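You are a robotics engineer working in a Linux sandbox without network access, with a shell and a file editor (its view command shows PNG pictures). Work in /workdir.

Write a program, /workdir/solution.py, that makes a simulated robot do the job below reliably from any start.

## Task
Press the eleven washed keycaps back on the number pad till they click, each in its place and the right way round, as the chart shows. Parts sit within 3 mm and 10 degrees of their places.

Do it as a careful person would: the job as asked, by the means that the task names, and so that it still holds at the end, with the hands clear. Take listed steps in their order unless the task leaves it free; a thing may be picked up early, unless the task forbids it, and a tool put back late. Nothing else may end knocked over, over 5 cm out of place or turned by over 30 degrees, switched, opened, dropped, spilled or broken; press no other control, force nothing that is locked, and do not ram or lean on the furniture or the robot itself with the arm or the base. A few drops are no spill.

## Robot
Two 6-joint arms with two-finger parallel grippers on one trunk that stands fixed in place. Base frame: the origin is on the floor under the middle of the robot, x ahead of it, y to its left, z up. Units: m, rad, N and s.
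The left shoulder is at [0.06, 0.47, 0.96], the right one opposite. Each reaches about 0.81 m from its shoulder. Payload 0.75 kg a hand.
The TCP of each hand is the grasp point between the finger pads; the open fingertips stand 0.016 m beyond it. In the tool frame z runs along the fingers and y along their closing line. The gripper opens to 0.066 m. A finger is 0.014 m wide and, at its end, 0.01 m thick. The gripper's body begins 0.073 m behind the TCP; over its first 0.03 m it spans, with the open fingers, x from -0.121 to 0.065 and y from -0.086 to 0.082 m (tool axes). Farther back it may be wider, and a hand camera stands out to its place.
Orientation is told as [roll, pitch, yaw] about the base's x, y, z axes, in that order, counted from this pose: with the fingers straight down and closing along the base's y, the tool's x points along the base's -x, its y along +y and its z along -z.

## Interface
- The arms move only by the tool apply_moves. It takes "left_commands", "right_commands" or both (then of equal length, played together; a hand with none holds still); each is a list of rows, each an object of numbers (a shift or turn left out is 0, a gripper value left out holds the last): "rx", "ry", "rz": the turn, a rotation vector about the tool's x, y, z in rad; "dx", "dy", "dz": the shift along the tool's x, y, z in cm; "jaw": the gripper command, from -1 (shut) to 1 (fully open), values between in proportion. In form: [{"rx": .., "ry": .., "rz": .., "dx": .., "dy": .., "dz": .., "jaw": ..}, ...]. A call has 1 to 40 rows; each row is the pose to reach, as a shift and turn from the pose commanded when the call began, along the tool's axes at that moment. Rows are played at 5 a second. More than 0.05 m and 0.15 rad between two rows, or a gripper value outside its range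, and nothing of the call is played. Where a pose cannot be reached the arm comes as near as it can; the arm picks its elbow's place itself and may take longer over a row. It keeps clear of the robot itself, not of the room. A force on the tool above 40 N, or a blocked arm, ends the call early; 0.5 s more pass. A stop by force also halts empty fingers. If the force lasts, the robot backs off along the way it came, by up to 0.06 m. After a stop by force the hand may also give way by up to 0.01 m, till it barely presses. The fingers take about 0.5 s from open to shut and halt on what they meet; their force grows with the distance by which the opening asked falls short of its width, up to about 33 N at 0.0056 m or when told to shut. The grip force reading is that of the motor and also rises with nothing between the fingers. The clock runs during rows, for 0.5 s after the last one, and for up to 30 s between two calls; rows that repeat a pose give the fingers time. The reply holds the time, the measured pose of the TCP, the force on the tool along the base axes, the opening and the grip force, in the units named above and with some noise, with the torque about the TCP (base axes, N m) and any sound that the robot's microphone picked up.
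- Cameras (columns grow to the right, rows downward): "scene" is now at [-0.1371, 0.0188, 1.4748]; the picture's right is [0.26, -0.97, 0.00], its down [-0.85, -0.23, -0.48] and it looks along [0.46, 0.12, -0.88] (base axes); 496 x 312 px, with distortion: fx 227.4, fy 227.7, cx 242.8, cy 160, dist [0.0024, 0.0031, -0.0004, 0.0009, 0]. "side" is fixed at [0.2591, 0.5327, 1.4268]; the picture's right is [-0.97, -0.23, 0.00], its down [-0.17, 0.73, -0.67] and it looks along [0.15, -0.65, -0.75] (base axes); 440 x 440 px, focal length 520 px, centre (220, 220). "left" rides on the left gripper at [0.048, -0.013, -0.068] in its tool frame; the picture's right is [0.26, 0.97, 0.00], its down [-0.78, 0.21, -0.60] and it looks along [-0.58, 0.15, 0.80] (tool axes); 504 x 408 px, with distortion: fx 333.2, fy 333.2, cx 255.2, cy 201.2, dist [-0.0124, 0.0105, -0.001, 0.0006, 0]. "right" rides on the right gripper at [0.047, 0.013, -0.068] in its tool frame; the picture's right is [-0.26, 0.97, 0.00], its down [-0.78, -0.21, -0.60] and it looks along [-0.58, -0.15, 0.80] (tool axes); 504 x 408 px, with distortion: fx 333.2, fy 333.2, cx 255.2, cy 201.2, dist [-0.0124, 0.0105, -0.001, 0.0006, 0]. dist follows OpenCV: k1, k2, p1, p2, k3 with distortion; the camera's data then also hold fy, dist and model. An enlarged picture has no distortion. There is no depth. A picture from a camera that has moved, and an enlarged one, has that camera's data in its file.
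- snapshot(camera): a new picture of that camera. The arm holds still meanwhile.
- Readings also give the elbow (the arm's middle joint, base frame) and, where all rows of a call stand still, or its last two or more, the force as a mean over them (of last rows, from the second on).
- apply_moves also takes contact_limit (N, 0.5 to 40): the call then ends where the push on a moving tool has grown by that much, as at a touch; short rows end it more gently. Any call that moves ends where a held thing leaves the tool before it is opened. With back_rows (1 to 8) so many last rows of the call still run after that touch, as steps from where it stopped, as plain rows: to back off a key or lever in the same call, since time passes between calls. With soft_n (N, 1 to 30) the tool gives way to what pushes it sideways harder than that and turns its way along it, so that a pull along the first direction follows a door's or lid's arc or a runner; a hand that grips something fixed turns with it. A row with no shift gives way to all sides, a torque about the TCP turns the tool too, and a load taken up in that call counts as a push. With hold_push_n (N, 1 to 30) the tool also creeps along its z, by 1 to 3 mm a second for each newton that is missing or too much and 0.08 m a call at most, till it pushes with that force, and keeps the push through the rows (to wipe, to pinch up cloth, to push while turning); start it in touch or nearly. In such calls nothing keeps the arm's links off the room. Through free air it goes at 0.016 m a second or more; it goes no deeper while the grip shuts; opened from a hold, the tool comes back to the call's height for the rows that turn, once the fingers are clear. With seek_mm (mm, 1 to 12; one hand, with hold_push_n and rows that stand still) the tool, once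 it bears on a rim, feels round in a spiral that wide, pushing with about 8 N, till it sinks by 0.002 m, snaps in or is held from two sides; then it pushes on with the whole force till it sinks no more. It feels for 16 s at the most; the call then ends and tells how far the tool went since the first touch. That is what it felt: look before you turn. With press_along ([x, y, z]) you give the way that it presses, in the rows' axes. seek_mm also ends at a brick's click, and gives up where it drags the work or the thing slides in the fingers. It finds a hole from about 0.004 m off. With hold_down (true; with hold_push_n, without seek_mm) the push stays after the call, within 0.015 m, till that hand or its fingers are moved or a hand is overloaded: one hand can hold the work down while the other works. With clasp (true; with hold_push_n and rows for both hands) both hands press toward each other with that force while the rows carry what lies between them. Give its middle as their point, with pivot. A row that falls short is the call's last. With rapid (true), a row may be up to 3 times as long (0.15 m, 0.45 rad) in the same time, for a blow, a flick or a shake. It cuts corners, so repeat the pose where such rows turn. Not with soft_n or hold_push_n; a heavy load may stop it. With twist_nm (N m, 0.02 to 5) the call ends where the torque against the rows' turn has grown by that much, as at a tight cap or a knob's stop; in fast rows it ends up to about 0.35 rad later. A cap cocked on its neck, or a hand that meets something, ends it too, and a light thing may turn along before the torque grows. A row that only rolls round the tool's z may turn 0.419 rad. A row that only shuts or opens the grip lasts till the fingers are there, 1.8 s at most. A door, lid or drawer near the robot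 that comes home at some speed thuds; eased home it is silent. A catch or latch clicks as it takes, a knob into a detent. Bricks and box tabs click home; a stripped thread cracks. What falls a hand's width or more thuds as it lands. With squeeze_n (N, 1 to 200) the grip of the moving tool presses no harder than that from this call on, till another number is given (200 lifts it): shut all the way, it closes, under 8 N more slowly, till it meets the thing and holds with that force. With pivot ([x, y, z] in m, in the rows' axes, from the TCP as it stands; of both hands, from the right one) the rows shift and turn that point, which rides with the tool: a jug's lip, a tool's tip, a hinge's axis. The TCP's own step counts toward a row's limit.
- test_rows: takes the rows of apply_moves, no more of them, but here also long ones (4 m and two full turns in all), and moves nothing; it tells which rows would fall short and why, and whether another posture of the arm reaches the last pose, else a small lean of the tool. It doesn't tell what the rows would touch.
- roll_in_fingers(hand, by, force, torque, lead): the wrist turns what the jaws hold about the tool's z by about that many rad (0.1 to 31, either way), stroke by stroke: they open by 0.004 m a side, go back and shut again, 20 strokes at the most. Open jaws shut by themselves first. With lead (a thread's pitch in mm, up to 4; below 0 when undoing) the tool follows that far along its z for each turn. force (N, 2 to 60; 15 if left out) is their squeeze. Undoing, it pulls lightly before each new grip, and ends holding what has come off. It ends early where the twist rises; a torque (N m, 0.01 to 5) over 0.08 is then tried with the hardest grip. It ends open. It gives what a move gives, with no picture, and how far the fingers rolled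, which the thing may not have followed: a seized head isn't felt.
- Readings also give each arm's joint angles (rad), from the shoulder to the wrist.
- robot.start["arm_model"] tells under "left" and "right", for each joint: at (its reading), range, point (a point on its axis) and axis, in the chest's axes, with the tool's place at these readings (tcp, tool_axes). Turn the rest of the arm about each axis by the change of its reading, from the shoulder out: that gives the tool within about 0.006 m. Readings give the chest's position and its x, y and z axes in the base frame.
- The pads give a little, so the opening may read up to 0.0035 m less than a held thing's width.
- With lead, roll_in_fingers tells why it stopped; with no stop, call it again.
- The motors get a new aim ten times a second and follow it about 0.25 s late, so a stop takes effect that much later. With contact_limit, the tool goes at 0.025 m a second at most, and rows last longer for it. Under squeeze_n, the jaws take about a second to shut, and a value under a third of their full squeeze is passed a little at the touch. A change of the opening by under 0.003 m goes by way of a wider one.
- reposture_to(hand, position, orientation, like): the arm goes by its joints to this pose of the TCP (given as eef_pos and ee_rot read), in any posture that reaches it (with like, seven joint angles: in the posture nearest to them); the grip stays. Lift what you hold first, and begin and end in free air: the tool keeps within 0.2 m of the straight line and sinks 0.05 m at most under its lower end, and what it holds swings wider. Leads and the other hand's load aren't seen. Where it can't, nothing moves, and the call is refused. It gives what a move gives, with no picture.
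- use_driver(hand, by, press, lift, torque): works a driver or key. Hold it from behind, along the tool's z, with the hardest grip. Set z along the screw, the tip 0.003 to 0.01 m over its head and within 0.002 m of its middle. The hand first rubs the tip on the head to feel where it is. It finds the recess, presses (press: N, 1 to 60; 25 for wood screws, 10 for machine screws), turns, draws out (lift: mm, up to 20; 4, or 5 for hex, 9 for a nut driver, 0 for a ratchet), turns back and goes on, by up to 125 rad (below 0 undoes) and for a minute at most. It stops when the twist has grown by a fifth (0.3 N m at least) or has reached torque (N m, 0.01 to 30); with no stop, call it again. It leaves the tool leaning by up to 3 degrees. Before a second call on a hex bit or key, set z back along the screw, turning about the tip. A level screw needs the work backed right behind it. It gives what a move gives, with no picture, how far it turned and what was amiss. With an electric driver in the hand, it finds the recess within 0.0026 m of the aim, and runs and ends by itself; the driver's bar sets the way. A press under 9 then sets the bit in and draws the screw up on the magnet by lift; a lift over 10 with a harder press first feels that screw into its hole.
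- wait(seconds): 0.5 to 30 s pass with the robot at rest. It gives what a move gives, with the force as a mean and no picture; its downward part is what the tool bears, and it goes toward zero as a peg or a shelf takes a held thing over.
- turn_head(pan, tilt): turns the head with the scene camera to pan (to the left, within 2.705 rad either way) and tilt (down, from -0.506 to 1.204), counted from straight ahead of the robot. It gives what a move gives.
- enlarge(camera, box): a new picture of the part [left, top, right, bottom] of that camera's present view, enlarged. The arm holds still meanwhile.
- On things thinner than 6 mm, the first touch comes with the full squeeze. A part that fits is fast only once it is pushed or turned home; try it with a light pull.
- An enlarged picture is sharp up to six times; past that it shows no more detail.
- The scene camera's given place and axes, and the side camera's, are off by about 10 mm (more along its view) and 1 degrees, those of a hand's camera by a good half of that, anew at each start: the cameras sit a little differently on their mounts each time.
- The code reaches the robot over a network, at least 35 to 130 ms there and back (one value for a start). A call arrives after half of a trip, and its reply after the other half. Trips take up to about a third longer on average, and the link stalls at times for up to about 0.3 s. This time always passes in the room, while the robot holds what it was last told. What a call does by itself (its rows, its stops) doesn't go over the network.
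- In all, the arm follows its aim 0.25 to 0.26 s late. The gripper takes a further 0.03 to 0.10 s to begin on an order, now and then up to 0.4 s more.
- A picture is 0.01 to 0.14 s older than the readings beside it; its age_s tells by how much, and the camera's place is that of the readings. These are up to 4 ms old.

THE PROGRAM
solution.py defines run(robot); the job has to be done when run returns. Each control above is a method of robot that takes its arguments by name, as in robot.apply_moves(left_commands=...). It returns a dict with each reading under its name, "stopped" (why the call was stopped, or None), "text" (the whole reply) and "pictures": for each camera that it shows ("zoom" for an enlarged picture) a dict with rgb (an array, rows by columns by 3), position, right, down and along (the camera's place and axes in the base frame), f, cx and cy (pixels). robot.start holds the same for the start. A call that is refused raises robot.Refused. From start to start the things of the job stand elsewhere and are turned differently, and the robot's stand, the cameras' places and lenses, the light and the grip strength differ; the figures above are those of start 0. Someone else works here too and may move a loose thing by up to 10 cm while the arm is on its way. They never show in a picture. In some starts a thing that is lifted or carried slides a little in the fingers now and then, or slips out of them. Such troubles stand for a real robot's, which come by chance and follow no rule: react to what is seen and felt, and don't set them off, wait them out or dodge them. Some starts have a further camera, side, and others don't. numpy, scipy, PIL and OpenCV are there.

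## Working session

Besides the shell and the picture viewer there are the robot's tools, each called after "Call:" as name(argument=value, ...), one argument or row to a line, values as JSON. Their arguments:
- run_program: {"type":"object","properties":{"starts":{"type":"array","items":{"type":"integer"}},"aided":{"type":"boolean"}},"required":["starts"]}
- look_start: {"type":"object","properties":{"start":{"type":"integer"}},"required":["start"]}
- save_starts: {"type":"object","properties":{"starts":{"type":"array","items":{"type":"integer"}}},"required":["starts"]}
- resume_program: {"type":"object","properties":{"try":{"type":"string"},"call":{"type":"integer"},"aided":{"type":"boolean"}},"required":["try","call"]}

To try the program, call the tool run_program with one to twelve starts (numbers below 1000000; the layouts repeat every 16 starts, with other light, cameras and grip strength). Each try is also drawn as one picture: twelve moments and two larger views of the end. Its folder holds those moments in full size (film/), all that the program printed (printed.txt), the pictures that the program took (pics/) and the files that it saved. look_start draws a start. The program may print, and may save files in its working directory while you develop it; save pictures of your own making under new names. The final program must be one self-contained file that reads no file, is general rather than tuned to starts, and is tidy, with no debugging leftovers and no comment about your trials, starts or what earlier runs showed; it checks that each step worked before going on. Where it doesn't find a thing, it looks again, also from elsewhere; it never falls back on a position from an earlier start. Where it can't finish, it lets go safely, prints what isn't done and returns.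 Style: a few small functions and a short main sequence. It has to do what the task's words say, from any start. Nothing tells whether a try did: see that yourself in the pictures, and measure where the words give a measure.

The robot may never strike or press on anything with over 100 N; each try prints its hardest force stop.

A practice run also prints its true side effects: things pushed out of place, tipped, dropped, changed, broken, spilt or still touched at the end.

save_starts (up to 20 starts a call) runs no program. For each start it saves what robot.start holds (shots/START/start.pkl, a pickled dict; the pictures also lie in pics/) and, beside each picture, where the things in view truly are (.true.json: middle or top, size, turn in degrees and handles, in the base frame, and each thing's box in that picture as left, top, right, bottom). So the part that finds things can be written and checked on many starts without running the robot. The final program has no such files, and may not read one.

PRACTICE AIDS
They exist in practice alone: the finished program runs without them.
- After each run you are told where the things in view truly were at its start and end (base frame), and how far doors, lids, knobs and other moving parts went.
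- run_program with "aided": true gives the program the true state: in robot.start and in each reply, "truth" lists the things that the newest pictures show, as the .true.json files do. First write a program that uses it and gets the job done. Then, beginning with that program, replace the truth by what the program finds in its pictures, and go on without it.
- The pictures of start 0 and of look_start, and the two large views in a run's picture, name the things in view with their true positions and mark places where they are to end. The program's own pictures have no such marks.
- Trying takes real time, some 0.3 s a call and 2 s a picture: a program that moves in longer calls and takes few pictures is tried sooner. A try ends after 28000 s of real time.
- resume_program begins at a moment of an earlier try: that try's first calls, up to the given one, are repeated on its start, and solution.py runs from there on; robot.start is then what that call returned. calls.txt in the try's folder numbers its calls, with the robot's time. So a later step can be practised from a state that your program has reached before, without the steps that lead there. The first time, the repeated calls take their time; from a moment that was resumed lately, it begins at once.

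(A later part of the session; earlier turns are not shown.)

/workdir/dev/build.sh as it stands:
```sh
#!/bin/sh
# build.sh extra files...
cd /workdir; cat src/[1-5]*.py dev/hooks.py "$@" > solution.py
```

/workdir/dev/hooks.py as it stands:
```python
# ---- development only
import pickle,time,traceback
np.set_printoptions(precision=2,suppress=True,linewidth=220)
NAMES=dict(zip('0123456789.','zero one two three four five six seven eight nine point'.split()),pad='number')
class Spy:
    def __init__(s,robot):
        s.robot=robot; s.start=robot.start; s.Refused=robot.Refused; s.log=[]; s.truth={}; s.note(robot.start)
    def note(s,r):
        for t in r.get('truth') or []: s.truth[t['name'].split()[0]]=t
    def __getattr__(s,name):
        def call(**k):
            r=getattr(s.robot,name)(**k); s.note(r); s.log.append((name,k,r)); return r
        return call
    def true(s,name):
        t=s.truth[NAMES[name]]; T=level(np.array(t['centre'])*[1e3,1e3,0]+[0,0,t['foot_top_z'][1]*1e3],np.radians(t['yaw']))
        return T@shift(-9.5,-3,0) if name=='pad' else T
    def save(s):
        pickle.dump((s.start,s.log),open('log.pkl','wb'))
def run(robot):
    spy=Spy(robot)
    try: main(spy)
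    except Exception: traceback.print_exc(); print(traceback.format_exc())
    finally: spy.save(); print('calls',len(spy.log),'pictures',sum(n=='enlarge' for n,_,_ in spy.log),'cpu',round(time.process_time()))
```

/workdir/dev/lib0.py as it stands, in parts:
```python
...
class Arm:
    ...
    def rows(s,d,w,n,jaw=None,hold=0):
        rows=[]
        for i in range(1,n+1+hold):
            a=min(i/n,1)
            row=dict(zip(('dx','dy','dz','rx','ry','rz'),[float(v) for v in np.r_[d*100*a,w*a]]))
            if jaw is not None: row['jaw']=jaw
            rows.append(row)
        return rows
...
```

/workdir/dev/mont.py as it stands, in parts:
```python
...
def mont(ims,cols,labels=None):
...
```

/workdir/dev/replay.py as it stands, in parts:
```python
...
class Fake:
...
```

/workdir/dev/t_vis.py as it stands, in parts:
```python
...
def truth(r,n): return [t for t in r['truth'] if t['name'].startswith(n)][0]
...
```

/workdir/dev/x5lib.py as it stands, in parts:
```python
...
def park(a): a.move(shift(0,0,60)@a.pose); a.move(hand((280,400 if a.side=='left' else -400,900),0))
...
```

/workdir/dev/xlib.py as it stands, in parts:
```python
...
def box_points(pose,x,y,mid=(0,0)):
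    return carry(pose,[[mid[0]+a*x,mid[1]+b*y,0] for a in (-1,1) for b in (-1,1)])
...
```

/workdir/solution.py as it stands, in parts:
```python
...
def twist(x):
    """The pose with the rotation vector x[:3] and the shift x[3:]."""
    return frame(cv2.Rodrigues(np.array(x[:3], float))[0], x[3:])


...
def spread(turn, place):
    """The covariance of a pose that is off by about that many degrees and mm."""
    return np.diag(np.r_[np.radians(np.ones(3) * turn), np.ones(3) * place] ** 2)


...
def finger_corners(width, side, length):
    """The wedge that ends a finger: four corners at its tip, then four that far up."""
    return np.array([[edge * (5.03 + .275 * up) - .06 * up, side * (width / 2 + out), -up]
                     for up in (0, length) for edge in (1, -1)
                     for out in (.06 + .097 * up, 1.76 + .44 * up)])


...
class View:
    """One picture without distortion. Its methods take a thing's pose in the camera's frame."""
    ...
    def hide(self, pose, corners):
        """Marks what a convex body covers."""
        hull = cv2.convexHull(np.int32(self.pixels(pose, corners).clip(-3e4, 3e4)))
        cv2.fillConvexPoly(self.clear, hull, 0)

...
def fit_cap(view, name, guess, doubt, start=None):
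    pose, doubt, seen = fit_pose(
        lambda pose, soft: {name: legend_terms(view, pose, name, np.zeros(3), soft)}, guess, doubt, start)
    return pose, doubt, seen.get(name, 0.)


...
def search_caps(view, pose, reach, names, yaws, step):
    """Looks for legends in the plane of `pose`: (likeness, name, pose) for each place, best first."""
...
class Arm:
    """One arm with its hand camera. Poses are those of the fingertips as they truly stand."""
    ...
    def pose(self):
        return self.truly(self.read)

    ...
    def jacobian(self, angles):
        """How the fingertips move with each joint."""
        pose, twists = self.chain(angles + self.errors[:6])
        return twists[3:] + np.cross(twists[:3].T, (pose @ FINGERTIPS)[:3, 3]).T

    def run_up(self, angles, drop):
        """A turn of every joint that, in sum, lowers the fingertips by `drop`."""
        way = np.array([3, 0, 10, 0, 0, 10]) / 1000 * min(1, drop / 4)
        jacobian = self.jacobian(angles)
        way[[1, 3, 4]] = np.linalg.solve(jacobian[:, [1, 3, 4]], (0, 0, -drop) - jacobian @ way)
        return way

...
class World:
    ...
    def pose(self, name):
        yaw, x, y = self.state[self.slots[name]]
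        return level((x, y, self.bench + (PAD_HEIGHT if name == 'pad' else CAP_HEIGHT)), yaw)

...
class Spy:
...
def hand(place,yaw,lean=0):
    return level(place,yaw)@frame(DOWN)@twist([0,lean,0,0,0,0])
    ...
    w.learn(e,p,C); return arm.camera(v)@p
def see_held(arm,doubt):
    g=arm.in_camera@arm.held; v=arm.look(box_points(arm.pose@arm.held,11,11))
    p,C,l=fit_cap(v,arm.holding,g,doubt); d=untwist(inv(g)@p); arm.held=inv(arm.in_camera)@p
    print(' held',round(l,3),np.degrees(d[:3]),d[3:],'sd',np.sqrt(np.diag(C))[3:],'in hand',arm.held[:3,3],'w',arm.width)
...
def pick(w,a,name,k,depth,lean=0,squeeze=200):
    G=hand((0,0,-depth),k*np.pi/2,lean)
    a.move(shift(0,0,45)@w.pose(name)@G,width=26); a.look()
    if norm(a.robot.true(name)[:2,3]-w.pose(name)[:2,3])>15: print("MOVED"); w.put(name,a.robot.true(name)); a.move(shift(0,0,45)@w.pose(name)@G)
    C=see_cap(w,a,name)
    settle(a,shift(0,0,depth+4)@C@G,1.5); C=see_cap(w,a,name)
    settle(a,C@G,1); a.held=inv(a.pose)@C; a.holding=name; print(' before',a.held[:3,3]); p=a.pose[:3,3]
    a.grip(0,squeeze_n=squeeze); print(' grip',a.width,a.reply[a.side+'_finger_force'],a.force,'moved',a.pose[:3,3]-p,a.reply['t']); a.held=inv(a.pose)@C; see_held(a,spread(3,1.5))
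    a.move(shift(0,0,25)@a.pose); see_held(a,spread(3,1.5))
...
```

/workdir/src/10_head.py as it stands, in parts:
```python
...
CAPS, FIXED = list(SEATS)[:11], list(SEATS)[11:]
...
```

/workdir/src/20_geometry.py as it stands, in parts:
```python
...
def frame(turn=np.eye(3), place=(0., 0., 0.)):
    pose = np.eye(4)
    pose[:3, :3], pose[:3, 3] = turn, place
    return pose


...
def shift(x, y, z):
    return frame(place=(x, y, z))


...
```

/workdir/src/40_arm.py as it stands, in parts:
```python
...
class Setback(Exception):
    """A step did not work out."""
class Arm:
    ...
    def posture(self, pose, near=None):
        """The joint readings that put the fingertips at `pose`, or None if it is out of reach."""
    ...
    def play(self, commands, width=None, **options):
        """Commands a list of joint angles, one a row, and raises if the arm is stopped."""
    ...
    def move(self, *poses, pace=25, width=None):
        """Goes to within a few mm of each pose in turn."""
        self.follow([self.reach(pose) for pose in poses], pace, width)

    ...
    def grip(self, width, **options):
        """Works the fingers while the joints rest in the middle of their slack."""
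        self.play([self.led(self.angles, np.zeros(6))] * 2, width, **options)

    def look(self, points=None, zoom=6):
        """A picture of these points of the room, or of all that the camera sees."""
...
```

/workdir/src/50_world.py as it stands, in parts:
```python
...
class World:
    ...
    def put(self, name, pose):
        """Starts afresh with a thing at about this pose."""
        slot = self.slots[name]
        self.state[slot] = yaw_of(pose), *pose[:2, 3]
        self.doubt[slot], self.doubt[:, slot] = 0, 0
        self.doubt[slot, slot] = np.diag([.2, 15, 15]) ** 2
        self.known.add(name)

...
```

```bash
cd /workdir; cat dev/replay.py dev/mont.py; sed -n 150,230p runs/016_start7/printed.txt | cut -c1-170; cut -c1-170 runs/016_start8/printed.txt | grep -v "  dn" | sed -n 22,90p; grep -n "held\|==\|grip\|stopped" runs/015_start7/printed.txt | cut -c1-170
```

```text
import pickle,sys
class Refused(Exception): pass
class Done(BaseException): pass
class Fake:
    Refused=Refused
    def __init__(s,run,check=False):
        s.start,s.log=pickle.load(open(f'runs/{run}/log.pkl','rb')); s.i=0
    def __getattr__(s,name):
        def call(**k):
            if s.i>=len(s.log): raise Done
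            n,kk,r=s.log[s.i]; s.i+=1
            if n!=name: print('DIVERGED at',s.i,n,name); raise Done
            return r
        return call
import sys,cv2,numpy as np
def mont(ims,cols,labels=None):
    H=max(i.shape[0] for i in ims); W=max(i.shape[1] for i in ims)
    rows=(len(ims)+cols-1)//cols
    out=np.zeros((H*rows,W*cols,3),np.uint8)
    for k,i in enumerate(ims):
        if i.ndim==2: i=cv2.cvtColor(i,cv2.COLOR_GRAY2BGR)
        y,x=k//cols*H,k%cols*W
        out[y:y+i.shape[0],x:x+i.shape[1]]=i
        if labels: cv2.putText(out,str(labels[k]),(x+3,y+14),0,.45,(0,255,255),1)
    return out
if __name__=='__main__':
    cv2.imwrite(sys.argv[1],mont([cv2.imread(f) for f in sys.argv[3:]],int(sys.argv[2]),[f.split('/')[-1] for f in sys.argv[3:]]))
 grip 15.100000000000001 5.9 [ 0.9  0.8 -0.2] moved [-0.32 -0.45 -0.11] 41.5
 held 0.996 [ 0.11 -0.69 -0.11] [ 0.05 -0.14 -0.3 ] sd [0.13 0.4  0.69] in hand [ 0.01  0.19 -5.99] w 15.100000000000001
 held 0.995 [ 0.06 -0.23 -0.07] [ 0.02  0.01 -0.01] sd [0.13 0.41 0.71] in hand [ 0.    0.17 -5.98] w 15.0
 pad 10 0.93 sc 6.8 surprise 0.7 [ 0.07 -0.2   0.03] [ 0.78  0.62 -0.45] sd [0.07 0.1  0.22]
 settle [2.  1.5 1.6] [-0.9 -1.   1.4] [-1.1  1.   1.8] [ 0.3  2.  -0.4] [ 1.  -0.9 -2.3] [2.1 1.3 1.1] leads [  5. -14.  -3.  -1.  -3.   7.]
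 pad 9 0.93 sc 7.3 surprise 0.4 [ 0.05 -0.03 -0.03] [0.02 0.1  0.  ] sd [0.07 0.09 0.19]
 held 0.993 [-0.09 -0.13 -0.05] [ 0.02  0.04 -0.06] sd [0.07 0.21 0.36] in hand [-0.04  0.15 -5.91] w 15.0
 settle [-2.  -1.5  0.8] [ 0.2  0.2 -0.7] leads [  6. -19.   5.  -1.  -2.   8.]
 held 0.994 [ 0.19 -0.34  0.01] [ 0.03  0.09 -0.18] sd [0.13 0.44 0.77] in hand [-0.13  0.11 -5.74] w 15.0
 opened 17.7 0.1
 pad 13 0.71 sc 8.9 surprise 1.1 [-0.03  0.05  0.04] [ 0.02 -0.42 -0.01] sd [0.06 0.08 0.19]
[0.343, -0.08, 0.764] -94.0 0 [0.758, 0.77]
==  4 (0, 2.5)
1 0
 cap 4 0.998 surprise 0.7 [0.06 0.   1.89] [-3.24  3.98  0.49] sd [0.06 0.24 0.62]
 settle [ 1.3  0.7 -1.3] [ 0.  -1.1  1.2] leads [  2. -15.  -0.   4.   0.  -3.]
 cap 4 0.997 surprise 1.3 [-0.01  0.04 -0.03] [0.48 0.2  0.36] sd [0.09 0.23 0.45]
 settle [-0.2 -0.6 -0.3] leads [  4. -14.  -2.  -2.   5.   6.]
 before [ 0.45 -0.32 -6.25]
 grip 14.6 6.3 [0.6 1.6 0.5] moved [ 0.23 -0.14 -0.11] 86.9
 held 0.995 [-0.19 -0.78  0.28] [-0.44  0.25 -0.04] sd [0.13 0.41 0.69] in hand [ 0.29  0.35 -6.31] w 14.6
 held 0.992 [ 0.22  0.21 -0.02] [ 0.02  0.09 -0.14] sd [0.13 0.42 0.71] in hand [ 0.2   0.33 -6.17] w 14.7
 pad 8 0.93 sc 7.1 surprise 0.6 [ 0.    0.01 -0.04] [ 0.51  0.38 -0.45] sd [0.1  0.1  0.17]
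 settle [0.2 2.3 3.9] [-1.2 -2.5 -2.7] [ 0.3 -0.2 -0.6] leads [  4. -23.  10.   1.  -8.   4.]
 pad 10 0.92 sc 6.7 surprise 0.9 [ 0.04  0.05 -0.01] [-0.02  0.13 -0.35] sd [0.09 0.09 0.13]
 held 0.964 [-0.78  1.1  -0.32] [ 0.51 -0.48 -0.68] sd [0.09 0.23 0.38] in hand [ 0.69 -0.19 -5.5 ] w 14.6
 settle [-1.1  0.4  0.1] [ 1.7 -0.2  1.6] [-0.7  1.2 -0. ] [-1.8 -0.2 -0.8] [0.7 2.8 1.4] [ 0.9 -0.5 -1.2] leads [  6. -18.  -2.   4.   2.   3.]
 held 0.992 [-1.48  1.06  0.06] [-0.33  0.55 -0.03] sd [0.17 0.48 0.75] in hand [ 0.14  0.13 -5.46] w 14.6
 opened 17.7 0.0
 pad 14 0.93 sc 9.5 surprise 2.0 [ 0.    0.   -0.11] [-0.35  0.6   0.19] sd [0.04 0.07 0.12]
[0.346, -0.041, 0.763] -94.0 0 [0.757, 0.769]
==  5 (0, 0)
'NoneType' object is not subscriptable
==  2 (2.5, 0)
0 0
 cap 2 0.998 surprise 0.4 [0.02 0.01 1.29] [0.66 5.62 0.05] sd [0.21 0.07 0.57]
 settle [-2.4 -3.6 -2.6] [0.1 0.4 0.4] leads [  4. -14.   2.   5.   6.   3.]
 cap 2 0.997 surprise 0.8 [ 0.02  0.03 -0.03] [ 0.21 -0.28 -0.3 ] sd [0.19 0.07 0.36]
 settle [ 0.5  1.  -0.7] [-0.6  1.1  0.6] [-0.1  0.4  0.5] leads [  8. -12.  -2.   2.   6.   5.]
 before [ 0.16  0.38 -6.99]
 grip 15.2 8.1 [ 0.9 -0.1 -0.4] moved [-0.08  0.22 -0.2 ] 132.6
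 held 0.994 [-0.2  -0.29  0.11] [ 0.3  -0.04 -0.21] sd [0.26 0.09 0.45] in hand [-0.27  0.15 -6.98] w 15.2
 held 0.993 [-5.28  0.11  0.31] [-0.1   0.66 -0.74] sd [0.24 0.05 0.42] in hand [-0.17  0.81 -6.24] w 15.100000000000001
 pad 12 0.93 sc 7.9 surprise 0.9 [-0.03 -0.05 -0.11] [-1.1  -0.65 -0.45] sd [0.07 0.05 0.18]
 settle [ 1.4 -0.1  1.2] [ 1.4  0.1 -0.3] leads [  6. -13.  -2.  -2.   3.   7.]
 pad 11 0.93 sc 7.0 surprise 0.9 [-0.01 -0.02 -0.13] [0.17 0.26 0.1 ] sd [0.06 0.05 0.14]
 held 0.998 [-0.2   0.01 -0.19] [ 0.1  -0.02 -0.02] sd [0.16 0.03 0.29] in hand [-0.27  0.8  -6.22] w 15.100000000000001
 settle [0.3 1.5 2.2] [-1.4 -0.6 -2.6] [-0.2  0.4 -0.5] [ 0.4 -0.1 -0.8] [ 2.4 -0.   1.9] [ 0.8 -1.7  0.8] leads [  5. -16.  -2.  -4.   1.   8.]
 held 0.998 [ 0.24 -0.16 -0.18] [-0.45 -0.    1.63] sd [0.22 0.04 0.39] in hand [ 0.18  0.96 -7.84] w 15.7
 opened 18.5 0.1
 pad 14 0.73 sc 8.8 surprise 1.3 [ 0.1  -0.   -0.02] [-0.13 -0.38  0.22] sd [0.05 0.03 0.12]
[0.326, -0.059, 0.763] -95.0 0 [0.757, 0.769]
==  1 (0, 0)
'NoneType' object is not subscriptable
calls 144 pictures 35 cpu 13
10:==  2 (0, 0)
18: grip 13.799999999999999 8.8 [2.9 0.3 8.9] moved [-0.03  0.35 -0.09] 74.4
19: held 0.994 [0.13 0.31 0.05] [ 0.66 -0.35  0.57] sd [0.25 0.06 0.41] in hand [-0.54 -0.02 -2.21] w 13.799999999999999
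20:stopped in row 3 (right hand): the held thing left the tool; the commanded pose is now the measured one
21:==  6 (1, 0)
28: grip 14.200000000000001 8.7 [ 1.1 -0.7  6.7] moved [-0.62  0.74 -0.5 ] 97.9
29: held 0.996 [ 0.41 -0.35 -0.  ] [1.19 0.25 0.27] sd [0.29 0.07 0.48] in hand [ 0.28  0.01 -4.23] w 14.200000000000001
30: held 0.994 [-0.05  0.02  0.01] [-0.02  0.02  0.01] sd [0.29 0.07 0.49] in hand [ 0.3   0.03 -4.24] w 14.200000000000001
31:stopped in row 4 (right hand): the held thing left the tool; the commanded pose is now the measured one
32:==  4 (0, 1.5)
39: grip 14.8 8.2 [0.5 0.6 1.7] moved [-0.8  -1.66 -1.85] 124.4
40: held 0.993 [-0.47 -0.93  0.03] [1.66 0.17 0.38] sd [0.09 0.44 0.68] in hand [ 0.09  0.23 -6.25] w 14.8
41: held 0.992 [-0.1   0.01 -0.02] [-0.   -0.01  0.01] sd [0.09 0.44 0.69] in hand [ 0.1   0.23 -6.26] w 14.8
45: held 0.891 [-0.19 -0.43  0.07] [-0.85 -0.65 -0.67] sd [0.07 0.26 0.4 ] in hand [ 0.75  1.07 -5.58] w 14.7
56: held 0.988 [-1.01 -0.63  0.02] [ 0.69  0.64 -0.19] sd [0.09 0.52 0.77] in hand [ 0.11  0.37 -5.4 ] w 14.6
59:==  7 (-2.2, 0)
66: grip 15.2 8.5 [-0.5 -1.1  2.5] moved [-1.18 -0.76 -2.31] 168.3
67: held 0.994 [-0.17  0.81 -0.17] [1.5  0.03 0.4 ] sd [0.1  0.38 0.59] in hand [-0.01  0.12 -6.84] w 15.2
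68: held 0.995 [-0.07  0.15  0.02] [-0.01 -0.02  0.03] sd [0.1  0.38 0.58] in hand [ 0.    0.13 -6.87] w 15.2
72: held 0.99 [-0.12 -0.13 -0.06] [ 0.   -0.    0.01] sd [0.06 0.22 0.34] in hand [ 0.    0.13 -6.87] w 15.2
81: held 0.991 [-0.06 -0.03  0.03] [ 0.   -0.02  0.04] sd [0.11 0.42 0.64] in hand [ 0.03  0.12 -6.91] w 15.2
84:==  9 (0, -3)
90:    print('== ',name,off); b,k,lean=plan(w,arms,name)
101:    print('== ',name,off); b,k,lean=plan(w,arms,name)
```

```bash
cd /workdir; cat > dev/h1.py <<'EOF'
import sys,io,contextlib; sys.path.insert(0,'dev')
from replay import *
from mont import mont
run=sys.argv[1]
G={}; exec(open(f'runs/{run}/solution.py').read(),G); globals().update({k:v for k,v in G.items() if k not in('run',)})
ims=[];labs=[]
def find_held(view,name,guess,hand):
    best=(0,guess,None)
    for tilt in (0,-.25,.25,-.5,.5):
        g=hand@twist([0,tilt,0,0,0,0])@inv(hand)@guess; g[:3,3]=guess[:3,3]
        F=search_caps(view,g,9,[name],np.radians([-8,0,8]),.4)
        if not F: continue
        p,C,l=fit_cap(view,name,guess,spread(15,4),F[0][2]); p,C,l=fit_cap(view,name,guess,spread(15,4),p)
        if l>best[0]: best=(l,p,C)
        if l>.985: break
    return best
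orig=G['see_held']
def see_held(arm,doubt):
    g=arm.in_camera@arm.held; orig(arm,doubt); r=arm.robot.log[-1][2]; v=View(r['pictures']['zoom'])
    for side in (1,-1): v.hide(arm.in_camera,finger_corners(arm.width-.8,side,55)+(0,0,.4))
    l,p,C=find_held(v,arm.holding,g,arm.in_camera); H=inv(arm.in_camera)@p
    up=H[:3,2]; print(arm.holding,'t %.0f'%r['t'],'l %.3f'%l,'pos',H[:3,3],'tilt about y,x',np.degrees([up[0],up[1]]).round(1),'w %.1f'%arm.width,'ff',arm.reply[arm.side+'_finger_force'],file=sys.stderr)
    ims.append(cv2.resize(r['pictures']['zoom']['rgb'][...,::-1],None,fx=.35,fy=.35,interpolation=cv2.INTER_AREA)); labs.append('%s t%.0f'%(arm.holding,r['t']))
G['see_held']=see_held
try:
    with contextlib.redirect_stdout(io.StringIO()): G['main'](Spy(Fake(run)))
except (Done,Exception) as e: print(repr(e))
cv2.imwrite('out/held_%s.png'%run,mont(ims,4,labs))
EOF
for r in 016_start7 016_start8; do echo $r; python3 dev/h1.py $r 2>&1; done
```

```text
016_start7
KeyError('t')
Traceback (most recent call last):
  File "/workdir/dev/h1.py", line 28, in <module>
    cv2.imwrite('out/held_%s.png'%run,mont(ims,4,labs))
                                      ~~~~^^^^^^^^^^^^
  File "/workdir/dev/mont.py", line 3, in mont
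    H=max(i.shape[0] for i in ims); W=max(i.shape[1] for i in ims)
ValueError: max() iterable argument is empty
016_start8
KeyError('t')
Traceback (most recent call last):
  File "/workdir/dev/h1.py", line 28, in <module>
    cv2.imwrite('out/held_%s.png'%run,mont(ims,4,labs))
                                      ~~~~^^^^^^^^^^^^
  File "/workdir/dev/mont.py", line 3, in mont
    H=max(i.shape[0] for i in ims); W=max(i.shape[1] for i in ims)
ValueError: max() iterable argument is empty
```

```bash
cd /workdir; sed -i "s/r\['t'\]/arm.reply['t']/g" dev/h1.py; for r in 016_start7 016_start8; do echo $r; python3 dev/h1.py $r 2>&1; done
```

```text
016_start7
6 t 38 l 0.996 pos [ 0.56  0.19 -7.14] tilt about y,x [-0.3 -0.1] w 15.6 ff 3.7
6 t 39 l 0.995 pos [ 0.62  0.19 -7.23] tilt about y,x [-0.5 -0.2] w 15.6 ff 4.1
6 t 52 l 0.991 pos [ 0.64  1.27 -5.24] tilt about y,x [-0.6 10.8] w 15.5 ff 4.2
6 t 63 l 0.983 pos [ 0.84  1.31 -5.54] tilt about y,x [-1.1 10.5] w 15.6 ff 3.8
4 t 85 l 0.996 pos [-0.5   0.05 -7.67] tilt about y,x [-0.5  0.5] w 16.8 ff 0.2
4 t 86 l 0.903 pos [-0.51  1.22 -6.28] tilt about y,x [-0.8  8.7] w 16.0 ff 3.7
4 t 92 l 0.911 pos [-0.67  1.17 -5.99] tilt about y,x [-0.2  8.8] w 16.0 ff 3.7
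4 t 112 l 0.985 pos [-0.37  0.33 -8.04] tilt about y,x [-2.   2.4] w 15.8 ff 3.6
5 t 132 l 0.996 pos [ 0.21  0.19 -6.76] tilt about y,x [0.3 0.9] w 15.5 ff 4.0
5 t 133 l 0.000 pos [ 0.19  0.18 -6.72] tilt about y,x [0.4 0.8] w 13.9 ff 0.0
2 t 149 l 0.998 pos [-1.65 -0.11 -6.11] tilt about y,x [ 0.1 -0.8] w 15.1 ff 5.7
2 t 150 l 0.997 pos [-1.64 -0.11 -6.12] tilt about y,x [ 0.1 -0.9] w 15.1 ff 5.9
2 t 156 l 0.998 pos [-1.71 -0.87 -4.58] tilt about y,x [  0.2 -10.5] w 15.1 ff 5.7
2 t 173 l 0.998 pos [-4.85 -0.04 -8.33] tilt about y,x [ 1.  -0.8] w 16.0 ff 5.0
016_start8
6 t 42 l 0.996 pos [-0.04  0.17 -5.9 ] tilt about y,x [0.1 0.8] w 15.1 ff 5.9
6 t 43 l 0.995 pos [-0.01  0.16 -5.96] tilt about y,x [0.1 0.9] w 15.0 ff 5.8
6 t 57 l 0.993 pos [-0.16  0.11 -5.7 ] tilt about y,x [0.1 1.4] w 15.0 ff 5.6
6 t 72 l 0.994 pos [-0.17  0.1  -5.67] tilt about y,x [0.2 1.4] w 15.0 ff 5.9
4 t 87 l 0.995 pos [ 0.27  0.35 -6.28] tilt about y,x [-0.4  1.2] w 14.6 ff 6.3
4 t 88 l 0.992 pos [ 0.16  0.31 -6.1 ] tilt about y,x [-0.1  0.7] w 14.7 ff 6.6
4 t 98 l 0.990 pos [ 0.2  -0.41 -4.69] tilt about y,x [-0.5 -9.3] w 14.6 ff 6.5
4 t 115 l 0.991 pos [ 0.2   0.16 -5.57] tilt about y,x [-2.6 -1.7] w 14.6 ff 6.1
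2 t 133 l 0.994 pos [-0.29  0.15 -6.94] tilt about y,x [0.3 0.3] w 15.2 ff 8.1
2 t 134 l 0.993 pos [-0.21  0.8  -6.16] tilt about y,x [0.1 6.2] w 15.1 ff 6.0
2 t 143 l 0.998 pos [-0.29  0.79 -6.17] tilt about y,x [0.1 6. ] w 15.1 ff 6.6
2 t 162 l 0.998 pos [ 0.21  0.97 -7.89] tilt about y,x [0.2 5.4] w 15.7 ff 5.2
```

View /workdir/out/held_016_start7.png

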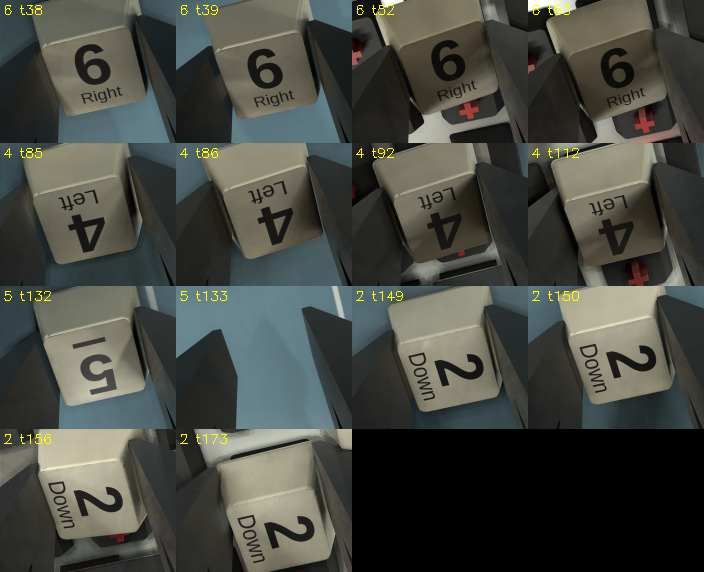

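```bash
cd /workdir; cat dev/a6.py; cat > dev/h2.py <<'EOF'
import sys,io,contextlib; sys.path.insert(0,'dev')
from replay import *
run=sys.argv[1]
G={}; exec(open(f'runs/{run}/solution.py').read(),G); globals().update({k:v for k,v in G.items() if k not in('run',)})
orig=Arm.lower_to; rows=[]
def lower_to(s,pose,*a,**k):
    r=orig(s,pose,*a,**k); rows.append((s.reply['t'],(s.command-s.angles)*1e3,pose[:3,3].copy(),s.run_up(s.angles,5)*1e3,s.jacobian(s.angles))); return r
Arm.lower_to=lower_to
try:
    with contextlib.redirect_stdout(io.StringIO()): G['main'](Spy(Fake(run)))
except (Done,Exception) as e: print(repr(e))
np.set_printoptions(precision=1,suppress=True)
D=[]
for i,(t,d,p,w,J) in enumerate(rows):
    if len(sys.argv)>2: print('%.0f'%t,d,p,w)
    if i and norm(p-rows[i-1][2])<.01: D.append(np.r_[d-rows[i-1][1],J@(d-rows[i-1][1])/1e3])
D=np.array(D); print(run,len(D),(np.sqrt((D**2).mean(0)/2)).round(2).tolist())
EOF
python3 dev/h2.py 016_start8 v | head -40; for r in 016_start7 016_start8 015_start7 014_start9; do python3 dev/h2.py $r; done
```

```text
import sys,glob; sys.path.insert(0,'dev')
from replay import *
for f in sorted(glob.glob('src/[1-5]*.py')): exec(open(f).read())
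np.set_printoptions(precision=1,suppress=True,linewidth=220,sign=' ',floatmode='fixed')
F=Fake(sys.argv[1]); a=Arm(F,sys.argv[2]); T=a.chain(a.command)[0]; c=a.command; 
for i,(n,k,r) in enumerate(F.log):
    if a.side+'_commands' not in k: continue
    row=k[a.side+'_commands'][-1]; T=T@twist(np.array([row[x] for x in ('rx','ry','rz','dx','dy','dz')])*[1,1,1,10,10,10]); q0=a.angles; c0=c; p0=a.read[:3,3]
    a.take(r); c=a.solve(T,a.angles)[0]
    if int(sys.argv[3])<=i<int(sys.argv[4]): print(i,len(k[a.side+'_commands']),'dc',(c-c0)*1e3,'dq',(a.angles-q0)*1e3,'lead',(c-a.angles)*1e3,'dp',a.read[:3,3]-p0)
34 [  1.7 -15.3   2.9  -9.6  -7.6   9.5] [ 277.3 -192.3  758.9] [  3.    8.9  10.   -8.1 -29.4  10. ]
36 [ 2.8 -5.9 -0.6 -4.7 -6.9  6.5] [ 277.3 -192.3  758.9] [  3.    9.   10.   -8.5 -29.2  10. ]
37 [  7.   -8.1   2.6 -11.9  -8.5  14.5] [ 277.3 -192.3  758.9] [  3.    8.9  10.   -8.2 -29.3  10. ]
39 [  7.  -14.7   5.7  -9.8  -6.   10.7] [ 277.3 -191.7  749.2] [  3.    9.1  10.   -8.7 -30.3  10. ]
40 [  7.  -12.2   3.4  -8.9  -2.3   7.2] [ 277.3 -191.7  749.2] [  3.    9.2  10.   -8.8 -30.2  10. ]
49 [  3.7 -12.6  -3.1  -4.6  -2.4   4.1] [343.3 -75.2 779.9] [  3.    5.1  10.   -8.2 -21.9  10. ]
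50 [  4.3 -17.9   2.4  -5.2  -0.1   9.3] [343.3 -75.2 779.9] [  3.    5.1  10.   -8.2 -21.9  10. ]
52 [  7.5 -19.8   1.5  -6.   -0.5   6.3] [343.3 -75.2 779.9] [  3.    5.1  10.   -8.1 -21.9  10. ]
54 [  8.3 -12.1  -8.6  -7.    2.8   9. ] [343.3 -75.2 779.9] [  3.    5.1  10.   -8.1 -21.9  10. ]
55 [  4.4 -10.3  -3.6  -6.   -3.    4.4] [343.3 -75.2 779.9] [  3.    5.1  10.   -8.1 -21.7  10. ]
57 [  4.5 -15.7  -1.6  -8.  -12.9   8.3] [343.3 -75.2 779.9] [  3.    5.1  10.   -8.  -21.8  10. ]
59 [  6.  -19.7   4.6  -5.5  -4.6   4.2] [343.3 -75.1 774.4] [  3.    5.2  10.   -8.3 -22.2  10. ]
60 [  6.5 -18.7   5.7  -8.   -9.6  10.5] [343.3 -75.1 774.4] [  3.    5.2  10.   -8.2 -22.1  10. ]
82 [  3.3 -11.9  -2.5  -2.6  -5.3  -1. ] [ 324.3 -172.9  760.6] [  3.    7.5  10.   -8.5 -27.   10. ]
84 [  1.4 -17.3   1.4  -1.9  -3.9  -4.7] [ 324.3 -172.9  760.6] [  3.    7.4  10.   -8.4 -27.1  10. ]
85 [  3.9 -13.6  -1.9  -8.7   0.2   7.1] [ 324.6 -171.7  750.3] [  3.    7.5  10.   -8.4 -27.8  10. ]
95 [  5.8 -27.2   9.7  -7.8 -17.    7.3] [344.8 -36.5 780.2] [  3.    4.5  10.   -8.2 -20.2  10. ]
96 [  2.9 -25.   17.1  -2.1 -17.2   1. ] [344.8 -36.5 780.2] [  3.    4.5  10.   -8.4 -20.   10. ]
98 [  4.  -21.2   7.3  -6.  -10.2   3.3] [344.8 -36.5 780.2] [  3.    4.6  10.   -8.3 -20.2  10. ]
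100 [  5.4 -17.9  -0.7  -3.    1.7   4.1] [347.8 -36.3 775.3] [  3.    4.6  10.   -8.6 -20.2  10. ]
101 [  2.3 -19.4  -3.8  -3.    4.6   2.7] [347.8 -36.3 775.3] [  3.    4.6  10.   -8.6 -20.2  10. ]
103 [  7.2 -21.5   3.1  -6.8  -6.3   8.9] [347.8 -36.3 775.3] [  3.    4.5  10.   -8.4 -20.1  10. ]
104 [  7.3 -19.6   2.3  -2.3   0.1   4.6] [347.8 -36.3 775.3] [  3.    4.6  10.   -8.6 -20.1  10. ]
106 [  8.6 -22.2   0.6  -4.2  -9.7   7.9] [347.8 -36.3 775.3] [  3.    4.5  10.   -8.4 -20.2  10. ]
108 [  4.7 -15.7  -5.3  -1.1  -0.6   0.2] [347.8 -36.3 775.3] [  3.    4.6  10.   -8.6 -20.1  10. ]
125 [  1.9 -13.8   5.1   1.2  -3.6  -1. ] [ 285.  -251.1  761.2] [  3.   10.5  10.   -8.8 -31.   10. ]
127 [  4.7 -13.   -0.6  -3.1   4.4   5.9] [ 285.  -251.1  761.2] [  3.   10.7  10.   -8.4 -31.5  10. ]
128 [  5.7 -10.2  -0.4  -3.9  -2.7   4.2] [ 284.9 -251.3  750.3] [  3.   10.9  10.   -8.8 -32.4  10. ]
130 [ 10.2 -11.3  -2.5  -6.1   2.1   9.6] [ 284.9 -251.3  750.3] [  3.   11.   10.   -9.  -32.5  10. ]
132 [  8.4 -12.3  -2.   -2.7   1.4   4.1] [ 284.9 -251.3  750.3] [  3.   10.9  10.   -9.2 -32.5  10. ]
142 [  7.  -15.6   1.3  -7.9  -4.    6.9] [324.3 -54.2 780.1] [  3.    5.6  10.  -10.  -21.6  10. ]
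143 [  5.4 -11.6  -4.7  -8.8  -0.2   6.4] [324.3 -54.2 780.1] [  3.    5.6  10.  -10.1 -21.6  10. ]
146 [  6.5 -13.7 -10.3  -5.6   6.5   6. ] [324.4 -56.7 774.6] [  3.    5.8  10.  -10.6 -22.2  10. ]
147 [  7.7 -10.2  -5.6  -4.5   1.7   7.7] [324.4 -56.7 774.6] [  3.    5.7  10.  -10.4 -21.8  10. ]
149 [  8.5 -12.6  -3.5  -7.1  -3.7   8.7] [324.4 -56.7 774.6] [  3.    5.7  10.  -10.3 -21.9  10. ]
150 [  8.2 -11.5  -3.1  -9.8  -5.2   7.4] [324.4 -56.7 774.6] [  3.    5.7  10.  -10.3 -21.9  10. ]
152 [  3.7 -16.8  -1.9  -8.3  -8.5   7.4] [324.4 -56.7 774.6] [  3.    5.7  10.  -10.4 -22.   10. ]
154 [  3.7 -17.2  -0.8 -11.5  -2.8   7.7] [324.4 -56.7 774.6] [  3.    5.7  10.  -10.4 -22.   10. ]
016_start8 26 [1.79, 2.76, 3.26, 2.19, 3.88, 3.12, 0.76, 0.89, 1.07]
016_start7 14 [1.33, 1.69, 2.66, 2.22, 4.28, 4.05, 0.61, 0.39, 0.61]
016_start8 26 [1.79, 2.76, 3.26, 2.19, 3.88, 3.12, 0.76, 0.89, 1.07]
TypeError("'NoneType' object is not subscriptable")
015_start7 23 [1.59, 2.52, 3.18, 3.59, 4.24, 5.03, 0.57, 0.51, 0.83]
Setback('stopped in row 3 (right hand): the held thing left the tool; the commanded pose is now the measured one')
014_start9 2 [0.84, 0.75, 2.69, 3.0, 5.25, 4.8, 0.18, 0.25, 0.53]
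```

```bash
cd /workdir; cat > dev/x7.py <<'EOF'
def find_held(view,name,guess,hand):
    best=(0,guess,None)
    p,C,l=fit_cap(view,name,guess,spread(6,2))
    if l>.985: return l,p,C
    for roll,tilt in ((0,0),(.17,0),(-.17,0),(0,.35),(0,-.35)):
        g=hand@twist([roll,tilt,0,0,0,0])@inv(hand)@guess; g[:3,3]=guess[:3,3]
        F=search_caps(view,g,9,[name],np.radians([-8,0,8]),.4)
        if not F: continue
        p,C,l=fit_cap(view,name,guess,spread(15,4),F[0][2]); p,C,l=fit_cap(view,name,guess,spread(15,4),p)
        if l>best[0]: best=(l,p,C)
        if l>.985: break
    return best
def held(a):
    v=a.look(box_points(a.pose@a.held,12,12)); l,p,C=find_held(v,a.holding,a.in_camera@a.held,a.in_camera)
    if l<.7: raise Setback('gone')
    a.held=H=inv(a.in_camera)@p
    return '[%.2f x%.1f z%.1f p%.0f r%.0f w%.1f f%.1f]'%(l,H[0,3],H[2,3],*np.degrees(H[:2,2]),a.width,a.reply[a.side+'_finger_force'])
def qsettle(a,pose,within,tries=6):
    for i in range(tries):
        off=a.lower_to(pose,.7 if i==0 else .35)
        if norm(off*(1,1,.7))<within: break
    return off
import io,contextlib
def quiet(f,*a):
    with contextlib.redirect_stdout(io.StringIO()): return f(*a)
def tr(robot,name):
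    t=robot.truth[NAMES[name]]; return np.array(t['centre'])*1e3,t['tilt'],t['yaw']
def main(robot):
    arms,w=quiet(prepare,robot,['right']); a=arms[1]; bad=set()
    conds=[(d,s) for d in (6.5,9.5) for s in (1.5,33,4,10)]
    for cyc in range(24):
        depth,sq=conds[(cyc*3)%8]; out='%d d%.1f s%.1f '%(cyc,depth,sq)
        robot.snapshot(camera='scene') if cyc==0 else None
        opts=[]
        for n in CAPS:
            if n in bad or n=='0' or NAMES[n] not in robot.truth: continue
            c,tilt,yaw=tr(robot,n)
            if tilt>3 or c[2]>750 or c[2]<740 or c[0]<270: continue
            if norm(c[:2]-w.pose(n)[:2,3])>8: w.put(n,robot.true(n))
            for k in range(4):
                q=a.posture(w.pose(n)@hand((0,0,-depth),k*np.pi/2))
                if q is not None and q[2]>.5 and abs(q[5])<2.2: opts.append((norm(c[:2]-(380,-170))+abs(q[5])*10,n,k))
        if not opts: break
        _,name,k=min(opts); G=hand((0,0,-depth),k*np.pi/2); out+=name+' t%.0f '%a.reply['t']
        try:
            a.move(shift(0,0,max(25,a.pose[2,3]-w.bench-12))@w.pose(name)@G,width=28); C=quiet(see_cap,w,a,name)
            if norm(robot.true(name)[:2,3]-C[:2,3])>8: print('moved'); continue
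            qsettle(a,shift(0,0,depth+4)@C@G,2); C=quiet(see_cap,w,a,name)
            qsettle(a,C@G,1.1); a.holding=name
            a.grip(0,squeeze_n=sq)
            for _ in range(3):
                if a.reply['right_finger_force']>.5*min(sq,10): break
                a.play([a.command]*2)
            a.held=inv(a.pose)@C; out+=held(a); home=a.pose; t0=a.reply['t']
            a.move(shift(0,0,35)@home); out+=' up'+held(a)
            for j in range(2):
                a.move(shift(0,-70,35)@home,shift(0,0,35)@home); out+=' go'+held(a)
            a.move(shift(0,0,2)@C@inv(a.held)@frame(inv(frame(a.held[:3,:3]))[:3,:3]*0+np.eye(3)) if 0 else shift(0,0,1)@home,pace=12); out+=' dn'+held(a)
            a.grip(28,squeeze_n=200); a.holding=None; a.move(shift(0,0,35)@home); a.look(); w.put(name,robot.true(name)); out+=' %.0fs'%(a.reply['t']-t0)
        except Setback as e:
            p=a.pose[:3,3]; out+=' LOST %s t%.1f at %s'%(str(e)[:22],a.reply['t'],p.round()); a.holding=None
            a.command=a.angles+a.leads.mean(1)/2
            up=a.pose.copy(); up[2,3]=w.bench+90; a.move(up,width=66); robot.truth.pop(NAMES[name]); a.look(); 
            if NAMES[name] not in robot.truth: robot.snapshot(camera='scene')
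            out+=' -> '+(str(tr(robot,name)) if NAMES[name] in robot.truth else 'unseen')
        print(out)
    park(a)
EOF
dev/build.sh dev/xlib.py dev/x5lib.py dev/x7.py
```

```text
(no output)
```

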